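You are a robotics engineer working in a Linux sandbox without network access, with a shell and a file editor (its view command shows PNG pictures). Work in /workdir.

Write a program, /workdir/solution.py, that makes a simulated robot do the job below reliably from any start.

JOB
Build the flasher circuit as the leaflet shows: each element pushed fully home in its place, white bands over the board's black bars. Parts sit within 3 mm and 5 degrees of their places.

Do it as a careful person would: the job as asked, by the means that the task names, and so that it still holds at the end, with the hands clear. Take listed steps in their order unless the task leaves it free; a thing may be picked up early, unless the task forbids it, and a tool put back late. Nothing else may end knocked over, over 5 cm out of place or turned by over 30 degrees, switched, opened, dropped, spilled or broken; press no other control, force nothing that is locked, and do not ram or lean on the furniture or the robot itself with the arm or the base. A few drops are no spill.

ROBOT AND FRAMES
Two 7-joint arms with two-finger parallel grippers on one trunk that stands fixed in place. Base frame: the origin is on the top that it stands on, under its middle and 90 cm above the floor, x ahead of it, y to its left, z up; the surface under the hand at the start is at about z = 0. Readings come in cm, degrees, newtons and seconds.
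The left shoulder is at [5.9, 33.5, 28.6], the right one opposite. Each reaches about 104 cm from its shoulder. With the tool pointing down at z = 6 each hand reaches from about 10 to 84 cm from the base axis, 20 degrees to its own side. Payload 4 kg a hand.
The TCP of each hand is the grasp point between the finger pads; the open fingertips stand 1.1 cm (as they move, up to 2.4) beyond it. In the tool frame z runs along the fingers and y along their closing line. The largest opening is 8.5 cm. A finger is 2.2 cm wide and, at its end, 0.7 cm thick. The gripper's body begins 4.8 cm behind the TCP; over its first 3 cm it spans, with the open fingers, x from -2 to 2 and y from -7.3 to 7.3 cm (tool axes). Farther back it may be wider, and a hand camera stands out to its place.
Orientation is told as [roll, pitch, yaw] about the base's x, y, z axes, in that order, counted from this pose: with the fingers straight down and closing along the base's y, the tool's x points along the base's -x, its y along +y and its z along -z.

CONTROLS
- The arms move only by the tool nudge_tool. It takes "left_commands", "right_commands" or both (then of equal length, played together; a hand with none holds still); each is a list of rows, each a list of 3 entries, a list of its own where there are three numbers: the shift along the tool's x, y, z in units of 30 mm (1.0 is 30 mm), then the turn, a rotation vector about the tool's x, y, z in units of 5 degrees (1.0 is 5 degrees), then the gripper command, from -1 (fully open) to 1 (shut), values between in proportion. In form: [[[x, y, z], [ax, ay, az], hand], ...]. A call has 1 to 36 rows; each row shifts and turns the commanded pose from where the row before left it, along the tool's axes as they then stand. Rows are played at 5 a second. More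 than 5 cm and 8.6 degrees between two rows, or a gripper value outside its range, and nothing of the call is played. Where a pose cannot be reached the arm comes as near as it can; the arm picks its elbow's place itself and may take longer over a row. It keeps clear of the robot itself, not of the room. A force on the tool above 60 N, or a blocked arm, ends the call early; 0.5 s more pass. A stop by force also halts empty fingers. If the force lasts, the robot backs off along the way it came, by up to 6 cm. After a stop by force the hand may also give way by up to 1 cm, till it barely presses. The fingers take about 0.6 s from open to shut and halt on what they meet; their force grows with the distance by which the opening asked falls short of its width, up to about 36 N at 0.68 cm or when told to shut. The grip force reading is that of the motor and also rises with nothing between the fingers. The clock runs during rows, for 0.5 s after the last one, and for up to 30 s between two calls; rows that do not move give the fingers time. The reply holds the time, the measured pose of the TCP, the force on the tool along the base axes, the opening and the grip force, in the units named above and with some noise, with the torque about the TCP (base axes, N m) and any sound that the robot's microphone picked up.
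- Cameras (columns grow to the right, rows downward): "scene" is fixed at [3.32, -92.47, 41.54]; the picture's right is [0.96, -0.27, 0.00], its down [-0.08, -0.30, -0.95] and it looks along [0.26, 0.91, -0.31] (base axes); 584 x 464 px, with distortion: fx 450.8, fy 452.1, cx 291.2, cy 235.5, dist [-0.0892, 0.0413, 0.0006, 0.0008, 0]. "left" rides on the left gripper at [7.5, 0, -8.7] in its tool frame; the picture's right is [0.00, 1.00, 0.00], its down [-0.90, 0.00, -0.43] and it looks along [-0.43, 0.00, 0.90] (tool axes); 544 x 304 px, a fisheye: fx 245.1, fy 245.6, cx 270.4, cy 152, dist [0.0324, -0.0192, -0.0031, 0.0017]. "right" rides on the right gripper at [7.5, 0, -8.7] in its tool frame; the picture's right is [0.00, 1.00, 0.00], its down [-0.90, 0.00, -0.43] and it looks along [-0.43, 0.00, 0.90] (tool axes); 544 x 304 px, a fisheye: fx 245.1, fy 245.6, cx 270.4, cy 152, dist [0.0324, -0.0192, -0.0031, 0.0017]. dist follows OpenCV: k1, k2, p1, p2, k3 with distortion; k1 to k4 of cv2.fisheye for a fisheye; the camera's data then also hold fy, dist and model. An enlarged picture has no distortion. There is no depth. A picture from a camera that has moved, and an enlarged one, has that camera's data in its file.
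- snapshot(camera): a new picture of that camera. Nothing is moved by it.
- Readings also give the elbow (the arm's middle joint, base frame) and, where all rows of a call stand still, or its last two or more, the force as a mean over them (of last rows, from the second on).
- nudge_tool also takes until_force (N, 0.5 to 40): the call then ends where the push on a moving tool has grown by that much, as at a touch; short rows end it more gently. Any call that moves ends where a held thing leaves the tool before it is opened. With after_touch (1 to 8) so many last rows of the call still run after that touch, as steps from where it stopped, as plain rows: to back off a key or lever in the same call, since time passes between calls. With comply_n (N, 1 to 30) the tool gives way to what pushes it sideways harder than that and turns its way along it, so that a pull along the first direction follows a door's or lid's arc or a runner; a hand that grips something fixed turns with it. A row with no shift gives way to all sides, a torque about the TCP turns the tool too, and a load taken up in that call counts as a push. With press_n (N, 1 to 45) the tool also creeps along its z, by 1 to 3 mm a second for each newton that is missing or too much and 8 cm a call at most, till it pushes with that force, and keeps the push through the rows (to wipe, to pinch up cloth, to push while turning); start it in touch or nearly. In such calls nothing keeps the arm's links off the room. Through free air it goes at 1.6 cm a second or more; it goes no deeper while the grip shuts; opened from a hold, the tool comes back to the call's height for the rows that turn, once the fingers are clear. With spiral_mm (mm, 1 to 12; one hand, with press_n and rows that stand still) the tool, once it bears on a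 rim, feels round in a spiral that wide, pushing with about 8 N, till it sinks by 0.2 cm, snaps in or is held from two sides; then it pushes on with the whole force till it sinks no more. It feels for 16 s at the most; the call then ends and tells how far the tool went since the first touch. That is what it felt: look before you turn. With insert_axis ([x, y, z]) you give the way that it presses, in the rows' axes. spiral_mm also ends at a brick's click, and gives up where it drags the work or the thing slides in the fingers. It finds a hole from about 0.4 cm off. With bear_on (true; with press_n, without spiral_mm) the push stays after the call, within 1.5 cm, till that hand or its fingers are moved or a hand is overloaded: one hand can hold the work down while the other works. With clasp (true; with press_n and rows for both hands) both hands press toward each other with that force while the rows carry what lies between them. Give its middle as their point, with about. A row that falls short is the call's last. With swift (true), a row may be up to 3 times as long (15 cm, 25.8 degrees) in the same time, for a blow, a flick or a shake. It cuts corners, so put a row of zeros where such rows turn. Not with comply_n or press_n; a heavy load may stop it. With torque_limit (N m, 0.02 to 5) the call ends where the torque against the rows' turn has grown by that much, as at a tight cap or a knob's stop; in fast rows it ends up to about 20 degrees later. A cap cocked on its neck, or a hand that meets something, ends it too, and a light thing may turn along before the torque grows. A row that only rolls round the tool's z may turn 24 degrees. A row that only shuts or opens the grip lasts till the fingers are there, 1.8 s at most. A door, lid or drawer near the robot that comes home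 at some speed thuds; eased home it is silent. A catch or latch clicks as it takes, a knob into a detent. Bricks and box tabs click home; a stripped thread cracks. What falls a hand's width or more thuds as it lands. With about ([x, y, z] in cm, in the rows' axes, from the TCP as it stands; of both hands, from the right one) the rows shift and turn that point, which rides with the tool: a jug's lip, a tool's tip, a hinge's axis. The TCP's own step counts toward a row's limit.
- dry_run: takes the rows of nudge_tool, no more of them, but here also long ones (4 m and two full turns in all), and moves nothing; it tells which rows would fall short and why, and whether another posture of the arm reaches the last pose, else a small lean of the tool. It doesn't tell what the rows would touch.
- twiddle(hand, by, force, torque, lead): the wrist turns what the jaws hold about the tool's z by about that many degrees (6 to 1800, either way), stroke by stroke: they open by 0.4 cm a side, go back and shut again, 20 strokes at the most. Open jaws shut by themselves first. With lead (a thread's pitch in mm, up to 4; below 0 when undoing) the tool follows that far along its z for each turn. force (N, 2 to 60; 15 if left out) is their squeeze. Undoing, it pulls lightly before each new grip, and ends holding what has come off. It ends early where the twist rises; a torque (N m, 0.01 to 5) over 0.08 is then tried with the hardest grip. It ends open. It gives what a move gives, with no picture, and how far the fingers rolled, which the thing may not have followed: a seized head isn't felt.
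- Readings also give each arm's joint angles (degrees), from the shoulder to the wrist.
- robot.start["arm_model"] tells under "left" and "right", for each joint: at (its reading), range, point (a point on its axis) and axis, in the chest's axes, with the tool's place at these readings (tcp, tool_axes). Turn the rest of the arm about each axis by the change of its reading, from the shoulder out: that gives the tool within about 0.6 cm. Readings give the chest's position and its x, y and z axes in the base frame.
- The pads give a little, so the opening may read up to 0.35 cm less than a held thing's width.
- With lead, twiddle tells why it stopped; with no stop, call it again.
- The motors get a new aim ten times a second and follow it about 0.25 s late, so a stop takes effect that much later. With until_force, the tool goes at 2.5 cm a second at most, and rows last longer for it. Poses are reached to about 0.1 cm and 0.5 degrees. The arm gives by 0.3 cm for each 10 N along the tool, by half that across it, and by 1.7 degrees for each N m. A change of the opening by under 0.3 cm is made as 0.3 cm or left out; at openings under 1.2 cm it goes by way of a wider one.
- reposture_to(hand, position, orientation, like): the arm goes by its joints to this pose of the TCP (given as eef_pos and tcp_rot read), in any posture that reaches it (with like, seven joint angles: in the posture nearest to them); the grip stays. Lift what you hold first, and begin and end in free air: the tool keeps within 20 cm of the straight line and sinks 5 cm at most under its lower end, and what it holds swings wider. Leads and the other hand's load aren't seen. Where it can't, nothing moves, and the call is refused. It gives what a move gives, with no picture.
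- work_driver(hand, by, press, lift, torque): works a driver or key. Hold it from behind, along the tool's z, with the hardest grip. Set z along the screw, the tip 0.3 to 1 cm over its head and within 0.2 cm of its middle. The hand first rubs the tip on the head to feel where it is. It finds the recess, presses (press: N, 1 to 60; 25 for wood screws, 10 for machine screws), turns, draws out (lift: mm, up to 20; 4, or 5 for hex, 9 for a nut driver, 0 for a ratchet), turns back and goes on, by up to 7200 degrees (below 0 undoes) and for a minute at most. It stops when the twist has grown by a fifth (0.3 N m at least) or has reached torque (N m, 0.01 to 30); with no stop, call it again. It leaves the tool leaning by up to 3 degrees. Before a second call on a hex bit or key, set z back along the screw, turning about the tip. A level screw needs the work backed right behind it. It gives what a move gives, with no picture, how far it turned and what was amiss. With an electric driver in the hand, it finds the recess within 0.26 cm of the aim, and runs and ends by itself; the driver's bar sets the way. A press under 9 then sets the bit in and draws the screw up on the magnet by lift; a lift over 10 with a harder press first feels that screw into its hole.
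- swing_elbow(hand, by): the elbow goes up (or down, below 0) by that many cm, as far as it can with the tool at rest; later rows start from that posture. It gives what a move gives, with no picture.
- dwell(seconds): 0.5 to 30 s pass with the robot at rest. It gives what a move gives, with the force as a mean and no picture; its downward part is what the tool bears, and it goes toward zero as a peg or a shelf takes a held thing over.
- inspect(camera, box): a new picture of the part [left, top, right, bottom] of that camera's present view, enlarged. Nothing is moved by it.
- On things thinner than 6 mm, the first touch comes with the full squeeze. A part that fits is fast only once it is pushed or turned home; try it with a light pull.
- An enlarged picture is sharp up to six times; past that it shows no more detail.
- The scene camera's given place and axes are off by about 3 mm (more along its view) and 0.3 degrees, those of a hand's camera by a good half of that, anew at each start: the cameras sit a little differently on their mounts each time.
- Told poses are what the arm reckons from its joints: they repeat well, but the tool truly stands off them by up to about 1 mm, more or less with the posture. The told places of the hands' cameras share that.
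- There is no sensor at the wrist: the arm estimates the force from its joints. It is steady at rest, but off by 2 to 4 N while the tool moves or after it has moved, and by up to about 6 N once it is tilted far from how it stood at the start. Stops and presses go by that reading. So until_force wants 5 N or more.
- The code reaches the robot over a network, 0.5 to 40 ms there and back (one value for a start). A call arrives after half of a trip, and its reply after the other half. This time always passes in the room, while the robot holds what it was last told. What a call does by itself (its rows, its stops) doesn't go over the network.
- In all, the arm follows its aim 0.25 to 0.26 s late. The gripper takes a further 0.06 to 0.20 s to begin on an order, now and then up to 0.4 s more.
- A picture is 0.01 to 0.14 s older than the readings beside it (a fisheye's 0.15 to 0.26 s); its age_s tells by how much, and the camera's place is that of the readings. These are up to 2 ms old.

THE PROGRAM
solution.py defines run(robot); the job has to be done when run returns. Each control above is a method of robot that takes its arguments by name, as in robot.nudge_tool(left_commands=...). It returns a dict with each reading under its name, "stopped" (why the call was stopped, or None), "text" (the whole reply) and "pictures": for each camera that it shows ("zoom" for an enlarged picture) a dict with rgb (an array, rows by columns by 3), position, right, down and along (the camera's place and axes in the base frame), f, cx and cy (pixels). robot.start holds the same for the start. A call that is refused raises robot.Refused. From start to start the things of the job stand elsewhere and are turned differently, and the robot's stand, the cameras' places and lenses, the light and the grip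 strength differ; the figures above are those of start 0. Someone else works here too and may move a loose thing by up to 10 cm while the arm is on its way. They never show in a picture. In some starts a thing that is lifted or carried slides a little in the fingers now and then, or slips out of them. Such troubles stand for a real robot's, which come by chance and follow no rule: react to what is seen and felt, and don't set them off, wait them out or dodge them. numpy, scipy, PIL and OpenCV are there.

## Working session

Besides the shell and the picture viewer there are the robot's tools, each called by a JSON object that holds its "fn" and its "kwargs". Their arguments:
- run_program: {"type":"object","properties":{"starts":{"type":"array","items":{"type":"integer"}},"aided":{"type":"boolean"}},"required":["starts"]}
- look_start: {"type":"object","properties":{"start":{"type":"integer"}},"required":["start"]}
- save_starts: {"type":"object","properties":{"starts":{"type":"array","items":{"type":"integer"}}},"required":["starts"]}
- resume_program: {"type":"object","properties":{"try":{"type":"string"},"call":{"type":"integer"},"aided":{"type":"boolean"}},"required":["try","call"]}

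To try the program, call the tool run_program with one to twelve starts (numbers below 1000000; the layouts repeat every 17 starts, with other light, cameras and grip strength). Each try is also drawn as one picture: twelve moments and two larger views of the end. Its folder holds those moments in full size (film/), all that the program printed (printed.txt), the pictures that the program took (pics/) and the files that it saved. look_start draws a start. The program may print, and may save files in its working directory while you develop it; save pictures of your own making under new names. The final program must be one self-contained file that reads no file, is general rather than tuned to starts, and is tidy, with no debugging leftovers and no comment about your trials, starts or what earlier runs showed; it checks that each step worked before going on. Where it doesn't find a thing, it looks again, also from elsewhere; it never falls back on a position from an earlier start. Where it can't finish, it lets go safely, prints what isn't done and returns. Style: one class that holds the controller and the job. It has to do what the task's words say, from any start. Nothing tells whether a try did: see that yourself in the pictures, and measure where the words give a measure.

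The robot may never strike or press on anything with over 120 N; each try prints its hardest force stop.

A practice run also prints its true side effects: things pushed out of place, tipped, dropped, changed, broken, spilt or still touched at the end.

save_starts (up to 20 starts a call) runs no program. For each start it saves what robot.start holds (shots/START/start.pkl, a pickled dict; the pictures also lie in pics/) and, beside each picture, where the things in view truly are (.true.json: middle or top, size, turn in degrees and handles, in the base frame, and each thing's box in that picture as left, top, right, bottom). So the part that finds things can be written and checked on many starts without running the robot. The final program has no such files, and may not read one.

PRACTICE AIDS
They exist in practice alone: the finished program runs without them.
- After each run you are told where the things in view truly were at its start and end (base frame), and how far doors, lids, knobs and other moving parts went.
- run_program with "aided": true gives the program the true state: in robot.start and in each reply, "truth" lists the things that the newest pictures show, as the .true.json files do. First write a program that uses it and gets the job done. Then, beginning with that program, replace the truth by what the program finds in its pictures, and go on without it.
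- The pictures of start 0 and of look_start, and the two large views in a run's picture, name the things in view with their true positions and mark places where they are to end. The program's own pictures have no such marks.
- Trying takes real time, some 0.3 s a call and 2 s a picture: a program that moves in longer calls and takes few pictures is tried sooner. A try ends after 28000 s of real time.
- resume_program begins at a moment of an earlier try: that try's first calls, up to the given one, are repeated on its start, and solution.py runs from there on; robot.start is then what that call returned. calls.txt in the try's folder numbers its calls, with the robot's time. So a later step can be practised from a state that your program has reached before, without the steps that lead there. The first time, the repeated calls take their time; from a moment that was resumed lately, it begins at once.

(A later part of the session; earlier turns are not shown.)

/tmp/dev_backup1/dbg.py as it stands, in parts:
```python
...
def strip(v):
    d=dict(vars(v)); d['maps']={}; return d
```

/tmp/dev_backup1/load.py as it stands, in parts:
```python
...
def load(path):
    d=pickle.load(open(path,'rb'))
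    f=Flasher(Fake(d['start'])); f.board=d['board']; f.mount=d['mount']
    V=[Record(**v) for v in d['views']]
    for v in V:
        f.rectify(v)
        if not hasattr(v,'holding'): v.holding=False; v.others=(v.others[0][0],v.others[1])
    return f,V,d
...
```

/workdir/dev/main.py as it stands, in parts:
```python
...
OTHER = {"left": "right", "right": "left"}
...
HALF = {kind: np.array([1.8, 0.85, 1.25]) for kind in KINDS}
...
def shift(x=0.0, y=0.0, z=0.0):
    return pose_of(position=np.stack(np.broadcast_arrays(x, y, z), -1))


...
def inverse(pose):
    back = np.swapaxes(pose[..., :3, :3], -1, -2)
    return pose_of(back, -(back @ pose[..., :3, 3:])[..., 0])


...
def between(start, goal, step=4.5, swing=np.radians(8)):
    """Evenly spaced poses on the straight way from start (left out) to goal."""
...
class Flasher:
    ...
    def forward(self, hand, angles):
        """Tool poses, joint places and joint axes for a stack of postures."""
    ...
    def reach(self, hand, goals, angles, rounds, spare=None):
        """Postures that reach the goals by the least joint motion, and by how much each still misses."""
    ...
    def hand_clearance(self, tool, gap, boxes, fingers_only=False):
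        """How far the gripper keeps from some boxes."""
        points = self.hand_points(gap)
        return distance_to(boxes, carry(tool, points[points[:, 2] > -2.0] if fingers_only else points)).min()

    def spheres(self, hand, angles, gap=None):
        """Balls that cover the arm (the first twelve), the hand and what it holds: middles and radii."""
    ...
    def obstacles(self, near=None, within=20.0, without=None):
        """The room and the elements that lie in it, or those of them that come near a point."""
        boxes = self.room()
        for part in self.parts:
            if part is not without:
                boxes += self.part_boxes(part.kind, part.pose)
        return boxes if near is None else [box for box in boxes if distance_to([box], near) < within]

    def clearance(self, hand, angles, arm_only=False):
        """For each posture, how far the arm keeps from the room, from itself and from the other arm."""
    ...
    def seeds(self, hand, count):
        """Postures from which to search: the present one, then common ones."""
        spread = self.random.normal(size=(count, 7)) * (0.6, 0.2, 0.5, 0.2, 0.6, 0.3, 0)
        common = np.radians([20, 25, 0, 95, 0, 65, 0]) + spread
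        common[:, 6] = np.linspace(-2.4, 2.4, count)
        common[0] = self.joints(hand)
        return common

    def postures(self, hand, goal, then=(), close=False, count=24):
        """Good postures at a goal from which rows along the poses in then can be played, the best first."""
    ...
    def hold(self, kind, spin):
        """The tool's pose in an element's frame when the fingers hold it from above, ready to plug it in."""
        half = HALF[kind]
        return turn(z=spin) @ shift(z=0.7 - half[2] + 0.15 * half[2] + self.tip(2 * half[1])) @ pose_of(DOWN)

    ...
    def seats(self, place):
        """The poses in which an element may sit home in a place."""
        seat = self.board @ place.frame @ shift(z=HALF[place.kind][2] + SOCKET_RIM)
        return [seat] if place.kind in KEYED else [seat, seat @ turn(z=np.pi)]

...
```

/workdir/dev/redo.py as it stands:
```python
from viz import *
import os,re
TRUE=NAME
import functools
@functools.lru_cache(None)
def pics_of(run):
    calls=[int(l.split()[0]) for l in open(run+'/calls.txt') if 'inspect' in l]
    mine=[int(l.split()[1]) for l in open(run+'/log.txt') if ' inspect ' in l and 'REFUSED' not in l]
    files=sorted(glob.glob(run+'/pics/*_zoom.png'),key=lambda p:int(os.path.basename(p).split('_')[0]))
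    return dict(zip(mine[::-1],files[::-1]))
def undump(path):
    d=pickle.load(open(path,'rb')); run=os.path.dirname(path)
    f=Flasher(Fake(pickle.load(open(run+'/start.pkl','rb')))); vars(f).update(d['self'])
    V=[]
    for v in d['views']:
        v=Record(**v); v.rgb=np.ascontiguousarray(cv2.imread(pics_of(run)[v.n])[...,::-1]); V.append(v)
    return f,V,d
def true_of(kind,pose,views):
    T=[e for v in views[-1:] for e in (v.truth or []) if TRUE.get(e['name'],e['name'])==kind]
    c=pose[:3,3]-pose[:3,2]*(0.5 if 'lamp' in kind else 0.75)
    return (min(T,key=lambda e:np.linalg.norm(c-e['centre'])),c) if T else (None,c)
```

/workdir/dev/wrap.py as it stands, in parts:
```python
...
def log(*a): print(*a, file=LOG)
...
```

```bash
cd /workdir; cat dev/p2_board.py | sed -n 1,217p
```

```text
    # ---- pictures ----

    def picture(self, hand, target=None, radius=4.0, box=None):
        """An enlarged picture from a hand's camera, of a box of its view or of a ball about a point."""
        lens = self.robot.start["pictures"][hand]
        rows, columns = lens["rgb"].shape[:2]
        if box is None:
            x, y, z = carry(inverse(self.camera_of(self.tool(hand))), target[None])[0]
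            middle = np.array([lens["cx"], lens["cy"]]) + lens["f"] * np.arctan2(np.hypot(x, y), z) * unit(np.array([x, y]))
            half = np.clip(lens["f"] * np.arctan(radius / np.sqrt(x * x + y * y + z * z)), 45, 140)
            middle = np.clip(middle, half, (columns - half, rows - half))
            box = [*(middle - half), *(middle + half)]
        shot = self.robot.inspect(camera=hand, box=[int(round(edge)) for edge in box])["pictures"]["zoom"]
        axes = Rotation.from_matrix(np.column_stack([shot["right"], shot["down"], shot["along"]])).as_matrix()
        middles, radii = self.spheres(OTHER[hand], self.joints(OTHER[hand]))
        count = 12 if self.held[OTHER[hand]] is not None else len(radii)
        view = Record(hand=hand, rgb=shot["rgb"], told=pose_of(axes, shot["position"]), told_f=shot["f"],
                      middle=np.array([shot["cx"], shot["cy"]]), tool=self.tool(hand), gap=self.gap(hand),
                      holding=self.held[hand] is not None, others=(middles[0, :count], radii[:count]), maps={})
        self.rectify(view)
        return view

    def rectify(self, view, mount=None):
        """Corrects a view by what is known of how its camera really sits."""
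        mount = self.mount[view.hand] if mount is None else mount
        view.pose, view.f = view.told @ twist(mount[:6]), view.told_f * (1 + mount[6])
        view.eye = view.pose[:3, 3]

    @staticmethod
    def camera_of(tool):
        lean = turn(y=-CAMERA_LEAN) @ turn(z=np.pi / 2)
        return tool @ shift(*CAMERA_AT) @ lean

    @staticmethod
    def tool_for(eye, target, heading, row=0.25):
        """The tool pose that puts the camera at eye and the target a little above the middle of its picture."""
        sight = unit(np.asarray(target, float) - eye)
        across = unit(np.cross(sight, [np.cos(heading), np.sin(heading), 0.0]))
        frame = pose_of(np.column_stack([np.cross(across, sight), across, sight]), eye)
        return frame @ turn(y=CAMERA_LEAN - row) @ shift(*-CAMERA_AT)

    @staticmethod
    def project(view, points):
        local = (points - view.eye) @ view.pose[:3, :3]
        return view.middle + view.f * local[..., :2] / np.maximum(local[..., 2:], 0.1)

    @staticmethod
    def ground(view, pixels, height):
        """Where the rays through pixels meet a level plane."""
        rays = np.concatenate([(pixels - view.middle) / view.f, np.ones(pixels.shape[:-1] + (1,))], -1)
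        rays = rays @ view.pose[:3, :3].T
        return view.eye + rays * (height - view.eye[2]) / np.minimum(rays[..., 2:], -1e-3)

    def blot(self, view, image, corners):
        """Paints out what a convex thing covers in a picture."""
        if ((corners - view.eye) @ view.pose[:3, 2]).min() > 0.5:
            outline = np.clip(self.project(view, corners), -4000, 4000).round().astype(np.int32)
            cv2.fillConvexPoly(image, cv2.convexHull(outline), 0)

    def free_of_robot(self, view):
        """The part of a picture that shows neither the other arm nor, unless they hold something, the fingers."""
        if "free" not in view.maps:
            free = np.pad(np.ones(np.subtract(view.rgb.shape[:2], 4), np.uint8), 2)
            for pose, half in [] if view.holding else self.hand_boxes(view.gap)[:-3]:
                self.blot(view, free, carry(view.tool @ pose, corners_of(half + 0.04)))
            for middle, radius in zip(*view.others):
                self.blot(view, free, middle + 1.1 * radius * unit(corners_of(np.ones(3))))
            for pose, half in self.robot_boxes():
                for height in np.arange(2 - half[2], min(half[2], 40 - half[2]), 4.0):
                    self.blot(view, free, carry(pose @ shift(z=height), corners_of(np.r_[half[:2], 2.0])))
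            view.maps["free"] = free
        return view.maps["free"]

    def in_sight(self, view, points, border=3):
        """Whether points lie in a picture and are not behind the robot."""
        pixels = self.project(view, points)
        inside = ((pixels > border) & (pixels < np.array(view.rgb.shape[1::-1]) - 1 - border)).all(-1)
        return inside & (sample(self.free_of_robot(view), pixels) > 0)

    @staticmethod
    def grey(view):
        if "grey" not in view.maps:
            view.maps["grey"] = cv2.GaussianBlur(view.rgb.astype(np.float32).mean(2), (0, 0), 0.7)
        return view.maps["grey"]

    # ---- the board ----

    def sockets(self, place):
        return carry(place.frame, np.pad(PINS[place.kind], ((0, 0), (0, 1))))

    def marks(self):
        """The round black marks that are not covered by an element, in the board's frame."""
        empty = [self.sockets(place) for place in self.places if place.part is None]
        return np.vstack(empty + [np.pad(JUNCTIONS, ((0, 0), (0, 1)))])

    def spot_board(self, view):
        """The board's pose from the pattern of its sockets, anywhere in a picture; None if it isn't there."""
        grey = np.log(self.grey(view) + 5)
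        size = SOCKET_RADIUS * view.f / (view.eye[2] - BOARD[2])
        spots = cv2.GaussianBlur(grey, (0, 0), 1.4 * size) - cv2.GaussianBlur(grey, (0, 0), 0.6 * size)
        rows, columns = np.nonzero((spots == cv2.dilate(spots, np.ones((7, 7)))) & (spots > 0.2))
        strongest = np.argsort(-spots[rows, columns])[:300]
        found = self.ground(view, np.stack([columns, rows], 1)[strongest].astype(float), BOARD[2])
        found, marks = found[:, 0] + 1j * found[:, 1], self.marks() @ (1, 1j, 0)
        first, second = np.nonzero(np.abs(np.abs(found[:, None] - found) - 1.9) < 0.2)
        best, board = min(14, len(marks) * 0.55), None
        for a, b in zip(*np.nonzero(np.triu(np.abs(np.abs(marks[:, None] - marks) - 1.9) < 0.01))):
            for i, j in zip(first, second):
                spin = (found[j] - found[i]) / (marks[b] - marks[a])
                spin /= abs(spin)
                offset = found[i] - spin * marks[a]
                for tolerance in (0.7, 0.35):
                    apart = np.abs((spin * marks + offset)[:, None] - found)
                    close = apart.min(1) < tolerance
                    if close.sum() <= best:
                        break
                    model, seen = marks[close], found[apart.argmin(1)[close]]
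                    spin = np.vdot(model - model.mean(), seen - seen.mean())
                    spin /= abs(spin)
                    offset = seen.mean() - spin * model.mean()
                else:
                    best, board = close.sum(), shift(offset.real, offset.imag, BOARD[2]) @ turn(z=np.angle(spin))
        return board

    def centre_marks(self, view, board, marks, search=0.55):
        """Those marks that show whole near where they are expected, and the pixels of their middles."""
        grey, covers = self.grey(view), self.bodies()
        if self.held[view.hand] is not None:
            covers.append((view.tool @ self.held[view.hand].in_hand, HALF[self.held[view.hand].kind]))
        angles = np.linspace(0, 2 * np.pi, 24, endpoint=False)
        rays, radii = np.stack([np.cos(angles), np.sin(angles), 0 * angles], 1), np.linspace(0.05, 0.42, 38)
        grid = np.mgrid[-search:search:15j, -search:search:15j, 0:1].reshape(3, -1).T
        points = carry(board, marks)
        shown = self.in_sight(view, points, 8) & ~hidden_by(covers, view.eye, points)
        kept, pixels = [], []
        for mark, point in zip(marks[shown], points[shown]):
            inner, outer = (np.log(5 + sample(grey, self.project(view, point + grid[:, None] + radius * rays)))
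                            for radius in (0.12, 0.42))
            point = point + grid[(np.quantile(outer, 0.3, axis=1) - inner.mean(1)).argmax()]
            for _ in range(3):
                profiles = sample(grey, self.project(view, point + rays[:, None] * radii[:, None]))
                dark, light = np.median(profiles[:, :4]), np.median(profiles[:, -12:])
                lit = np.clip((profiles - dark) / max(light - dark, 1.0) * 3 - 1, 0, 1)
                rim = radii[-1] - np.maximum.accumulate(lit, 1).sum(1) * 0.01
                good = np.abs(rim - SOCKET_RADIUS) < 0.12
                for tolerance in (0.05, 0.025):
                    basis = np.c_[rays[:, :2], np.ones(len(rays))]
                    circle = np.linalg.lstsq(basis[good], rim[good], rcond=None)[0]
                    good = np.abs(basis @ circle - rim) < tolerance
                point = point + (circle[0], circle[1], 0)
            if good.sum() >= 15 and abs(circle[2] - SOCKET_RADIUS) < 0.05 and light > 1.8 * dark:
                kept.append(mark)
                pixels.append(self.project(view, point))
        return np.reshape(kept, (-1, 3)), np.reshape(pixels, (-1, 2))

    def calibrate(self, views):
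        """Finds the board and how both cameras really sit, from views of its sockets."""
        seen = [(view, *self.centre_marks(view, self.board, self.marks(), 0.7)) for view in views]
        seen = [entry for entry in seen if len(entry[1]) >= 8]
        mount_spread = np.array([0.2, 0.2, 0.3, 0.004, 0.004, 0.004, 0.003])
        arm_spread = np.array([0.04, 0.04, 0.04, 0.0007, 0.0007, 0.0007])

        def unpack(values):
            board = self.board @ shift(values[0], values[1]) @ turn(z=values[2] / 20)
            return board, dict(zip(HANDS, values[3:17].reshape(2, 7) * mount_spread))

        def misfit(values):
            board, mounts = unpack(values)
            errors = [values[3:]]
            for (view, marks, pixels), slack in zip(seen, values[17:].reshape(-1, 6)):
                self.rectify(view, mounts[view.hand] + np.r_[slack * arm_spread, 0])
                error = (self.project(view, carry(board, marks)) - pixels).ravel() / 0.3
                errors.append(error / (1 + error ** 2 / 4) ** 0.25)
            return np.concatenate(errors)

        self.board, self.mount = unpack(least_squares(misfit, np.zeros(17 + 6 * len(seen)), max_nfev=30).x)
        for view in views:
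            self.rectify(view)
            view.maps.clear()

    def look(self, hand, eye, target, boxes=None, radius=5.0, headings=None):
        """Pictures of a target from a camera place, with the hand turned whichever way is easiest."""
        eye, options = np.asarray(eye, float), []
        for heading in np.arange(8) * np.pi / 4 if headings is None else headings:
            goal = self.tool_for(eye, target, heading)
            postures = self.postures(hand, goal, count=10)
            if len(postures):
                options.append((self.strain(hand, postures[:1])[0], goal, postures))
        for _, goal, postures in sorted(options, key=lambda option: option[0])[:2]:
            if self.travel(hand, goal, postures=postures):
                if boxes is None:
                    return [self.picture(hand, np.asarray(target, float), radius)]
                return [self.picture(hand, box=box) for box in boxes]
        return []

    def find_board(self, hand):
        """Looks for the board from above, further and further afield."""
        for x, y in ((33, 0), (33, 15), (33, -15), (22, 0), (44, 0), (33, 30), (33, -30)):
            for view in self.look(hand, (x, y, 46), (x, y, 0), radius=20, headings=(0, np.pi)):
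                board = self.spot_board(view)
                if board is not None:
                    self.board = board
                    return view
        return None

    def follow_board(self, hand):
        """Looks whether the board has been moved, and if so moves what is known of it and of its elements."""
        before = self.board
        view = self.find_board(hand)
        after, self.board = self.board, before
        if view is not None:
            old, new = (len(self.centre_marks(view, board, self.marks(), 0.3)[0]) for board in (before, after))
            if new >= old + 4 and angle_of(inverse(before) @ after) < 1:
                self.board = after
                for part in self.parts:
                    part.pose = after @ inverse(before) @ part.pose if part.seated else part.pose
```

```bash
cd /workdir/dev; cat > t15.py <<'E'
from redo import *
import sys
f,V,d=undump(sys.argv[1]); g=d['hand']; t=OTHER[g]; place=f.places[int(sys.argv[2])]
part=f.held[g]; f.held={g:None,t:part}; part.in_hand=inverse(f.hold(part.kind,0)); part.width=2*HALF[part.kind][1]
f.state[g+'_joint angles']=[23,9,23,76,-4,95,0]
f.state[t+'_finger_gap']=1.7
print(f.wall, [ (np.round(b[0][:3,3],1),b[1]) for b in f.fixtures])
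for seat in f.seats(place):
    goal=seat@inverse(part.in_hand); hover=shift(z=6.2)@goal@shift(-2,0,0)
    way = np.vstack([between(hover, shift(z=5.5) @ goal), between(shift(z=5.5) @ goal, goal, 2.0)])
    boxes=f.obstacles(seat[:3,3],25)
    print('hand clear',f.hand_clearance(shift(z=.3)@goal,part.width+.4,boxes), [ (np.round(b[0][:3,3],1), round(f.hand_clearance(shift(z=.3)@goal,part.width+.4,[b]),2)) for b in boxes if f.hand_clearance(shift(z=.3)@goal,part.width+.4,[b])<0.3])
    a,miss=f.reach(t,hover,f.seeds(t,24),25,spare=.1); a=a[miss<3e-3]
    print(len(a), f.clearance(t,a).round(1) if len(a) else '', len(f.postures(t,hover,way)))
E
python3 t15.py ../runs/014_start39/gauge_0691.pkl 13;  python3 t15.py ../runs/014_start46/gauge_0843.pkl 12; cd ../runs; for d in 014_*; do grep -m1 'hardest press' $d/log.txt | cut -c1-420 | sed "s/^/$d/"; grep 'overload\|blocked\|too high' $d/log.txt | cut -c1-400 | head -3; done
```

```text
66.38327603783927 [(array([ 36.6, -31.3,   0.4]), array([14.  ,  6.6 ,  0.35])), (array([ 36.1, -14.7,   1. ]), array([12.5,  4.8,  1. ])), (array([36.1, 31.7,  1. ]), array([12.5,  4.8,  1. ])), (array([ 36.6, -32.4,   3. ]), array([13.2,  5.5,  2.6])), (array([ 36.6, -62.1,   7.3]), array([14.  , 29.25,  7.  ])), (array([66.6,  8.5, 10.9]), array([ 6. , 21.7, 16. ])), (array([ 66.6, -53. ,  10.9]), array([ 6. , 21.7, 16. ])), (array([153.4,   8.6,  99.5]), array([ 80.25, 199.  ,  99.5 ]))]
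hand clear 1.3024999999999995 []
14 [-2.9 -2.9 -2.9 -2.9 -2.9 -2.9 -2.9 -2.9 -2.9 -2.9 -2.9 -2.9 -2.9 -2.9] 0
hand clear 1.3024999999999995 []
24 [-0.8 -0.8 -0.8 -0.8 -0.8 -0.8 -0.8 -0.8 -0.8 -0.8 -0.8 -0.8 -0.8 -0.8 -0.8 -0.8 -0.8 -0.8 -0.8 -0.8 -0.8 -0.8 -0.8 -0.8] 0
68.47279008040809 [(array([ 36.6, -26.3,   0.4]), array([14.  ,  6.6 ,  0.35])), (array([36.3, 36.6,  1. ]), array([12.5,  4.8,  1. ])), (array([ 38.5, -10.6,   1. ]), array([12.5,  4.8,  1. ])), (array([ 36.6, -27.4,   3. ]), array([13.2,  5.5,  2.6])), (array([ 36.7, -57. ,   7.4]), array([14.  , 29.25,  7.  ])), (array([67.2, 13.4, 10.9]), array([ 6. , 21.7, 16. ])), (array([ 67.1, -47.6,  10.9]), array([ 6. , 21.7, 16. ])), (array([153.7,  13.3,  99.5]), array([ 80. , 199. ,  99.5]))]
hand clear 0.19999999999999818 [(array([29.7, 21.5,  3.8]), np.float64(0.2))]
0  0
hand clear 0.19999999999999818 [(array([29.7, 21.5,  3.8]), np.float64(0.2))]
3 [1.7 1.7 1.7] 0
014_start35  # 763 nud l 16  t1383.1 [30.62, 1.05, 13.71] [2.6, 43.1, 90.8] F [-4.3, 1.4, -4.6] gap 3.6 [-20  45 -63 135 -73   0 136] the left upper arm leant on something, up to 71 N | hardest press of base, trunk or arm so far: 65 N | stops so far: 1 | stopped in row 16 (left hand): the arm was blocked (upper arm on something outside); the commanded pose is now the measured one
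  # 763 nud l 16  t1383.1 [30.62, 1.05, 13.71] [2.6, 43.1, 90.8] F [-4.3, 1.4, -4.6] gap 3.6 [-20  45 -63 135 -73   0 136] the left upper arm leant on something, up to 71 N | hardest press of base, trunk or arm so far: 65 N | stops so far: 1 | stopped in row 16 (left hand): the arm was blocked (upper arm on something outside); the commanded pose is now the measured one
014_start39  # 49 rep l 0  t65.0 [16.37, 37.04, 33.98] [-6.3, -4.9, -179.3] F [0.1, -0.4, -0.5] gap 8.5 [ 76 -39  28 120  17 103 -52] the left upper arm leant on something, up to 53 N | hardest press of base, trunk or arm so far: 53 N
  # 53 rep l 0  t67.2 [16.37, 37.06, 34.01] [-6.4, -5.0, -179.4] F [0.3, -0.2, -1.6] gap 8.5 [ 76 -39  28 120  17 104 -52] the left upper arm leant on something, up to 65 N | hardest press of base, trunk or arm so far: 65 N | stops so far: 1 | stopped (left hand): the arm was blocked (upper arm on something outside); the commanded pose is now the measured one
```

```bash
cd /workdir/dev; cat > t16.py <<'E'
from redo import *
import sys
for path,h,q in (('../runs/014_start39/gauge_0691.pkl','left',[76,-39,28,120,17,103,-52]),(sorted(glob.glob('../runs/014_start35/gauge_07*.pkl'))[0],'left',[-20,45,-63,135,-73,0,136])):
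    f,V,d=undump(path)
    m,r=f.spheres(h,np.radians(q)); print(f.wall,f.board[:3,3]); print(np.c_[m[0,:8],r[:8]].round(1)); print(f.forward(h,np.radians(q))[1][0].round(1))
    print(f.clearance(h,np.radians(q),True))
E
python3 t16.py; cd ../runs; grep '# 4[6-9] \|# 5[0-5] ' 014_start39/log.txt | cut -c1-200;  grep '# 75[8-9] \|# 76[0-6] ' 014_start35/log.txt | cut -c1-200; grep -h 'stopped' 014_start34/log.txt 014_start40/log.txt | grep -v 'changed by as much' | grep -v 'left the tool' | cut -c1-400 | head; python3 - <<'E'
import pickle
s=pickle.load(open('014_start39/start.pkl','rb')); print(s['chest position'], s['arm_model']['left']['point'][:2], s['left_elbow'])
E
```

```text
66.38327603783927 [34.62  8.5   2.4 ]
[[ 4.6 40.8 38.5  5.5]
 [ 3.1 47.1 46.7  5.5]
 [ 1.5 53.5 54.9  6. ]
 [ 0.2 58.6 61.5  7. ]
 [ 4.9 52.4 62.3  6. ]
 [ 9.6 46.1 63.   5. ]
 [14.3 39.9 63.8  5. ]
 [19.1 33.6 64.6  5.8]]
[[ 6.  33.  15.8]
 [ 6.5 33.1 28.6]
 [ 3.9 46.1 44.9]
 [ 0.2 58.6 61.5]
 [12.6 41.9 63.6]
 [19.1 33.6 64.6]
 [17.6 35.3 48. ]]
[0.77]
48.46944739343236 [34.69 -6.53  2.4 ]
[[14.1 36.6 37.6  5.5]
 [20.9 39.2 45.1  5.5]
 [27.8 41.8 52.7  6. ]
 [33.3 43.9 58.7  7. ]
 [32.9 38.4 53.1  6. ]
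 [32.5 32.9 47.5  5. ]
 [32.1 27.4 41.9  5. ]
 [31.7 21.9 36.3  5.8]]
[[ 6.  33.  15.7]
 [ 5.8 33.5 28.6]
 [19.6 39.2 43.4]
 [33.3 43.9 58.7]
 [32.1 29.2 44. ]
 [31.7 21.9 36.3]
 [31.  10.4 24.1]]
[-2.39]
  # 46 nud l 7  t62.0 [17.35, 12.31, 30.92] [0.0, 24.6, -179.9] F [1.2, -0.6, -1.3] gap 8.5 [ 71 -12 -18 121  22  71 -96] 
  # 47 inspect {'camera': 'left', 'box': [95, 0, 275, 180]}
  # 48 inspect {'camera': 'left', 'box': [265, 0, 445, 180]}
  # 49 rep l 0  t65.0 [16.37, 37.04, 33.98] [-6.3, -4.9, -179.3] F [0.1, -0.4, -0.5] gap 8.5 [ 76 -39  28 120  17 103 -52] the left upper arm leant on something, up to 53 N | hardest press of base, tr
  # 50 nud l 3  t66.2 [16.38, 37.03, 33.98] [-6.3, -4.9, -179.3] F [0.1, -0.5, -0.7] gap 8.5 [ 76 -39  28 120  17 103 -52] the left upper arm leant on something, up to 54 N | hardest press of base, tr
  # 51 inspect {'camera': 'left', 'box': [95, 0, 275, 180]}
  # 52 inspect {'camera': 'left', 'box': [265, 0, 445, 180]}
  # 53 rep l 0  t67.2 [16.37, 37.06, 34.01] [-6.4, -5.0, -179.4] F [0.3, -0.2, -1.6] gap 8.5 [ 76 -39  28 120  17 104 -52] the left upper arm leant on something, up to 65 N | hardest press of base, tr
  # 54 nud l 4  t68.5 [16.37, 37.05, 34.01] [-6.3, -5.0, -179.4] F [0.1, -0.1, -1.7] gap 8.5 [ 76 -39  28 120  17 104 -52] the left upper arm leant on something, up to 8 N | hardest press of base, tru
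  # 55 rep l 0  t70.5 [35.21, 24.9, 45.13] [14.3, 7.4, -162.7] F [-0.3, 0.5, -0.5] gap 8.5 [ 64 -17  39  93   5  86 -41] the left upper arm leant on something, up to 6 N | hardest press of base, trunk
  # 758 nud l 8 {'until_force': 8.0} t1374.9 [15.74, 3.21, 2.6] [0.2, -0.2, 115.3] F [-1.8, -0.9, 1.2] gap 4.99 [ 77  33   7 132 -14  16   8] 
  # 759 nud l 1  t1375.8 [15.73, 3.22, 2.6] [0.2, -0.2, 115.3] F [-1.6, -0.9, 1.3] gap 3.6 [ 76  33   7 132 -14  16   8] 
  # 760 nud l 6 {'until_force': 30} t1377.5 [15.71, 3.18, 5.71] [0.2, -0.2, 115.3] F [-1.2, 0.2, -2.0] gap 3.6 [ 80  28  11 130 -14  23   8] 
  # 761 nud l 3  t1378.6 [15.68, 3.26, 10.64] [0.3, 0.0, 115.3] F [-0.9, 0.1, -1.1] gap 3.6 [ 83  20  14 128 -10  33   4] 
  # 762 nud r 1  t1379.5 [44.0, -29.98, 42.0] [-0.1, 0.0, -180.0] F [-0.3, 0.3, -0.9] gap 3.29 [ -7  10 -14  75   2  95  -7] 
  # 763 nud l 16  t1383.1 [30.62, 1.05, 13.71] [2.6, 43.1, 90.8] F [-4.3, 1.4, -4.6] gap 3.6 [-20  45 -63 135 -73   0 136] the left upper arm leant on something, up to 71 N | hardest press of base, tr
  # 764 nud l 4  t1384.4 [26.72, -0.59, 11.13] [10.9, 37.7, 95.2] F [-2.9, 1.0, -1.4] gap 3.6 [ -6  41 -51 134 -74   6 128] the left upper arm leant on something, up to 9 N | hardest press of base, tr
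  # 765 nud l 6  t1386.1 [36.09, 1.29, 18.21] [-0.3, 44.8, 89.6] F [-4.5, 2.3, -2.7] gap 3.6 [-13  29 -42 127 -63  25 125] hardest press of base, trunk or arm so far: 65 N | stops so far: 1
  # 766 nud r 10  t1388.7 [36.06, -7.17, 24.4] [-45.1, 0.0, -179.9] F [0.7, 2.2, -0.4] gap 3.29 [-16  15 -27 125 -55  48  30] hardest press of base, trunk or arm so far: 65 N | stops so far: 1
  # 178 nud l 4 {'press_n': 12, 'spiral_mm': 4} t322.7 [30.15, -18.75, 6.29] [0.0, -0.8, -179.7] F [-1.0, 0.7, 2.6] gap 3.61 [ 68  49   6  77  -6  54 -60] the left tool went since the first touch: [0.04, 0.02, -0.55] | stopped in row 4 (left hand): it sank and bears again, or is held from two sides; the commanded pose is now the measured one
  # 216 nud l 4 {'press_n': 12, 'spiral_mm': 4} t387.1 [34.08, -3.6, 6.29] [-0.2, 0.3, -90.0] F [0.1, -0.4, 2.7] gap 1.71 [  73   41   32  103  -30   45 -116] the left tool went since the first touch: [0.02, 0.08, -0.77] | stopped in row 4 (left hand): it sank and bears again, or is held from two sides; the commanded pose is now the measured one
  # 283 nud l 4 {'press_n': 12, 'spiral_mm': 4} t498.6 [33.98, -15.64, 6.37] [0.3, -0.2, 90.1] F [-1.6, -0.3, 2.7] gap 1.68 [65 48  9 80 -9 53 37] the left tool went since the first touch: [0.01, -0.03, -0.51] | stopped in row 4 (left hand): it sank and bears again, or is held from two sides; the commanded pose is now the measured one
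  # 390 nud l 4 {'press_n': 12, 'spiral_mm': 4} t683.4 [36.74, -19.54, 6.14] [2.4, 1.0, -180.0] F [-0.5, -0.8, 2.7] gap 1.68 [ 71  53  23  72 -22  56 -44] the left tool went since the first touch: [-0.13, 0.21, -0.77] | stopped in row 4 (left hand): it sank and bears again, or is held from two sides; the commanded pose is now the measured one
  # 1005 nud l 4 {'press_n': 12, 'spiral_mm': 4} t1816.0 [30.48, -7.44, 6.12] [0.4, -0.5, -0.1] F [-1.7, 0.2, 2.3] gap 1.71 [ 48  41 -17  99  18  42 106] the left tool went since the first touch: [-0.1, 0.16, -0.88] | stopped in row 4 (left hand): it sank and bears again, or is held from two sides; the commanded pose is now the measured one
  # 1032 nud l 11 {'until_force': 38.0} t1874.1 [30.74, -11.84, 4.96] [-0.1, 0.1, -178.0] F [-0.1, 1.0, 3.0] gap 1.71 [ 69  45  13  92 -13  45 -53] heard: snap | stops so far: 1, the hardest at 60 N | stopped in row 11 (left hand): the force on the tool passed its limit at 60 N (the readings are from after the stop); the commanded pose is now the measured one
  # 1070 nud l 4 {'press_n': 12, 'spiral_mm': 4} t1936.5 [25.98, 4.28, 6.15] [0.6, 0.8, 90.0] F [-0.9, 0.8, 2.1] gap 1.71 [ 60  30   8 124 -11  27  46] the left tool went since the first touch: [-0.15, 0.01, -0.93] | stops so far: 1, the hardest at 60 N | stopped in row 4 (left hand): it sank and bears again, or is held from two sides; the commanded pose is now the measured one
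  # 1111 nud l 4 {'press_n': 12, 'spiral_mm': 4} t2005.1 [41.05, 6.72, 6.33] [0.3, -0.8, -0.1] F [-1.1, 0.9, 3.3] gap 1.68 [ 49  37  17 108 -15  37 157] the left tool went since the first touch: [-0.1, 0.06, -0.77] | stops so far: 1, the hardest at 60 N | stopped in row 4 (left hand): it sank and bears again, or is held from two sides; the commanded pose is now the measured one
  # 1154 nud l 4 {'press_n': 12, 'spiral_mm': 4} t2081.9 [36.75, 6.68, 6.39] [0.5, 0.2, 0.0] F [-1.9, 1.1, 2.9] gap 1.68 [ 29  35 -17 112  17  35 123] the left tool went since the first touch: [-0.07, 0.1, -0.83] | stops so far: 1, the hardest at 60 N | stopped in row 4 (left hand): it sank and bears again, or is held from two sides; the commanded pose is now the measured one
  # 336 nud l 4 {'press_n': 12, 'spiral_mm': 4} t589.1 [33.91, 16.23, 6.32] [-0.9, 1.2, -90.1] F [-0.7, 0.6, 0.9] gap 1.72 [ 55  30  32 127 -30  31 -90] the left tool went since the first touch: [0.09, -0.07, -0.48] | stopped in row 4 (left hand): it sank and bears again, or is held from two sides; the commanded pose is now the measured one
[0.0, -0.01, 28.59] [[6.0, 33.0, -12.83], [5.93, 33.53, 0.0]] [20.4, 35.61, 68.09]
```

View /workdir/runs/014_start39/film.png

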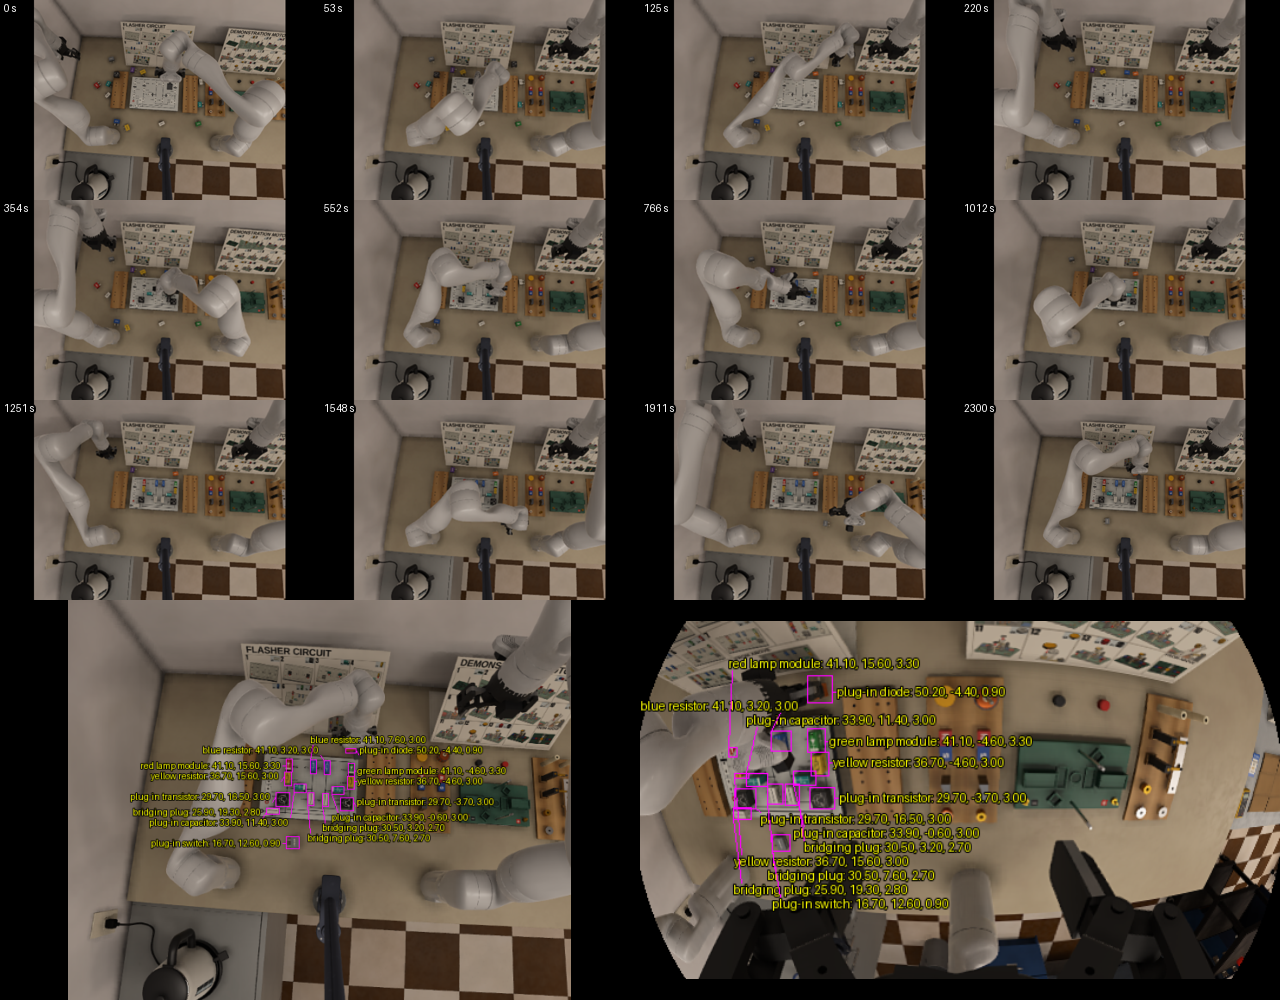

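```bash
cd /workdir/runs; python3 - <<'E'
import glob,re,collections
for d in sorted(glob.glob('014_*')):
    L=[l.strip() for l in open(d+'/log.txt') if l.startswith('@')]
    out=[]; cur=None
    for i,l in enumerate(L):
        w=l.split()
        if 'FILL' in l: cur=w[4]+w[5][:3]
        if 'plug_in False' in l:
            p=L[i-1]; why='inject' if any('INJECT' in x for x in L[i-3:i]) else 'nohover' if p.split()[1]==w[1] and ('hand_over' in p or 'grab' in p) else 'travel' if 'travel failed' in p else 'other:'+w[1]
            out.append(cur+':'+why)
        if 'hand_over False' in l: out.append(cur+':HO'+('inj' if any('INJECT' in x for x in L[i-3:i]) else w[1]))
        if 'grab False' in l: out.append(cur+':grab'+w[1])
        if 'refresh False' in l: out.append(cur+':refresh'+w[1])
        if 'judge' in l and 'home' not in l: out.append(cur+':'+w[4]+w[1])
        if 'look_over' in l: out.append(cur+':lookover'+w[1])
        if ' move cost' in l and 'refresh' in L[i-1]: out.append(cur+':move'+w[1])
    print(d[-7:],' '.join(out))
E
```

```text
start34 0tra:move80 0tra:grab120 1tra:refresh160 3cap:move228 4yel:move300 8gre:HOinj 8gre:nohover 8gre:nohover 8gre:nohover 8gre:move654 8gre:move665 8gre:move671 8gre:nohover 8gre:nohover 8gre:nohover 8gre:nohover 8gre:HOinj 8gre:move913 15fus:inject 15fus:move1200
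start35 3cap:HOinj 3cap:move196 6blu:inject 9red:move509 10lin:inject 10lin:move598 11lin:HOinj 11lin:HOinj 13swi:move794 13swi:gone853
start37 1tra:move101 2cap:inject 4yel:move265 5yel:move331 6blu:HOinj 7blu:move461 8gre:move529 8gre:grab535 8gre:move541 8gre:grab548 8gre:move554 8gre:nohover 8gre:move632 8gre:nohover 8gre:nohover 8gre:nohover 8gre:lookover799 8gre:lookover859 8gre:lookover914 10lin:inject 10lin:move1050 12lin:inject 12lin:move1192 13swi:gone1276
start38 3cap:inject 4yel:move243 4yel:inject 4yel:move307 5yel:grab376 5yel:refresh388 14dio:move758
start39 5yel:move254 6blu:move318 6blu:move344 12lin:move608 13swi:nohover 13swi:nohover 13swi:nohover 13swi:nohover 13swi:nohover 13swi:nohover 13swi:nohover 13swi:nohover 13swi:nohover 13swi:HOinj 13swi:move1165 13swi:nohover
start40 2cap:inject 2cap:move166 2cap:inject 2cap:move227 2cap:inject 2cap:move285 3cap:grab355 3cap:refresh368 3cap:move374 4yel:move443 5yel:move517 6blu:HO604 9red:nohover 9red:HOinj 9red:nohover 10lin:inject 13swi:nohover 13swi:HO1111 13swi:nohover 13swi:gone1207
start42 2cap:move143 7blu:inject 7blu:move396 7blu:grab403 7blu:move409 7blu:grab416 7blu:move422 8gre:move489 8gre:grab496 8gre:move502 9red:nohover 13swi:nohover 13swi:nohover 13swi:nohover 13swi:nohover 13swi:nohover 13swi:move1036 13swi:move1042 13swi:refresh1047 13swi:lookover1048 13swi:refresh1105 13swi:lookover1106 13swi:refresh1166 14dio:nohover 14dio:nohover 14dio:move1256 14dio:grab1262
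start43 1tra:HOinj 1tra:move131 1tra:high172 1tra:high179 7blu:HOinj 8gre:move457 8gre:nohover 8gre:grab538 8gre:refresh551 8gre:HOinj 8gre:nohover 8gre:nohover 8gre:nohover 8gre:inject 8gre:move770 8gre:move776 8gre:nohover 10lin:HOinj 13swi:inject 13swi:move1110 13swi:move1115
start46 1tra:inject 2cap:move161 2cap:grab168 2cap:move174 2cap:grab181 3cap:move234 4yel:move300 5yel:inject 7blu:inject 7blu:move526 8gre:inject 9red:nohover 10lin:gone776 12lin:nohover 12lin:nohover 12lin:move932 12lin:nohover 12lin:nohover 12lin:nohover 12lin:nohover 12lin:nohover 12lin:nohover 12lin:nohover
start47 3cap:move185 6blu:move331 6blu:HOinj 10lin:move616 13swi:inject 13swi:move795 14dio:inject
start48 0tra:move73 4yel:inject 5yel:move321 7blu:inject 7blu:move445 8gre:move508 8gre:grab515 8gre:move526 9red:nohover 9red:HOinj 9red:move670 10lin:move736 12lin:HOinj 12lin:move862 12lin:nohover 12lin:nohover 12lin:nohover 12lin:nohover
start49 2cap:move144 4yel:move244 4yel:HOinj 5yel:HOinj 5yel:inject 5yel:move397 6blu:HOinj 6blu:HOinj 12lin:travel
```

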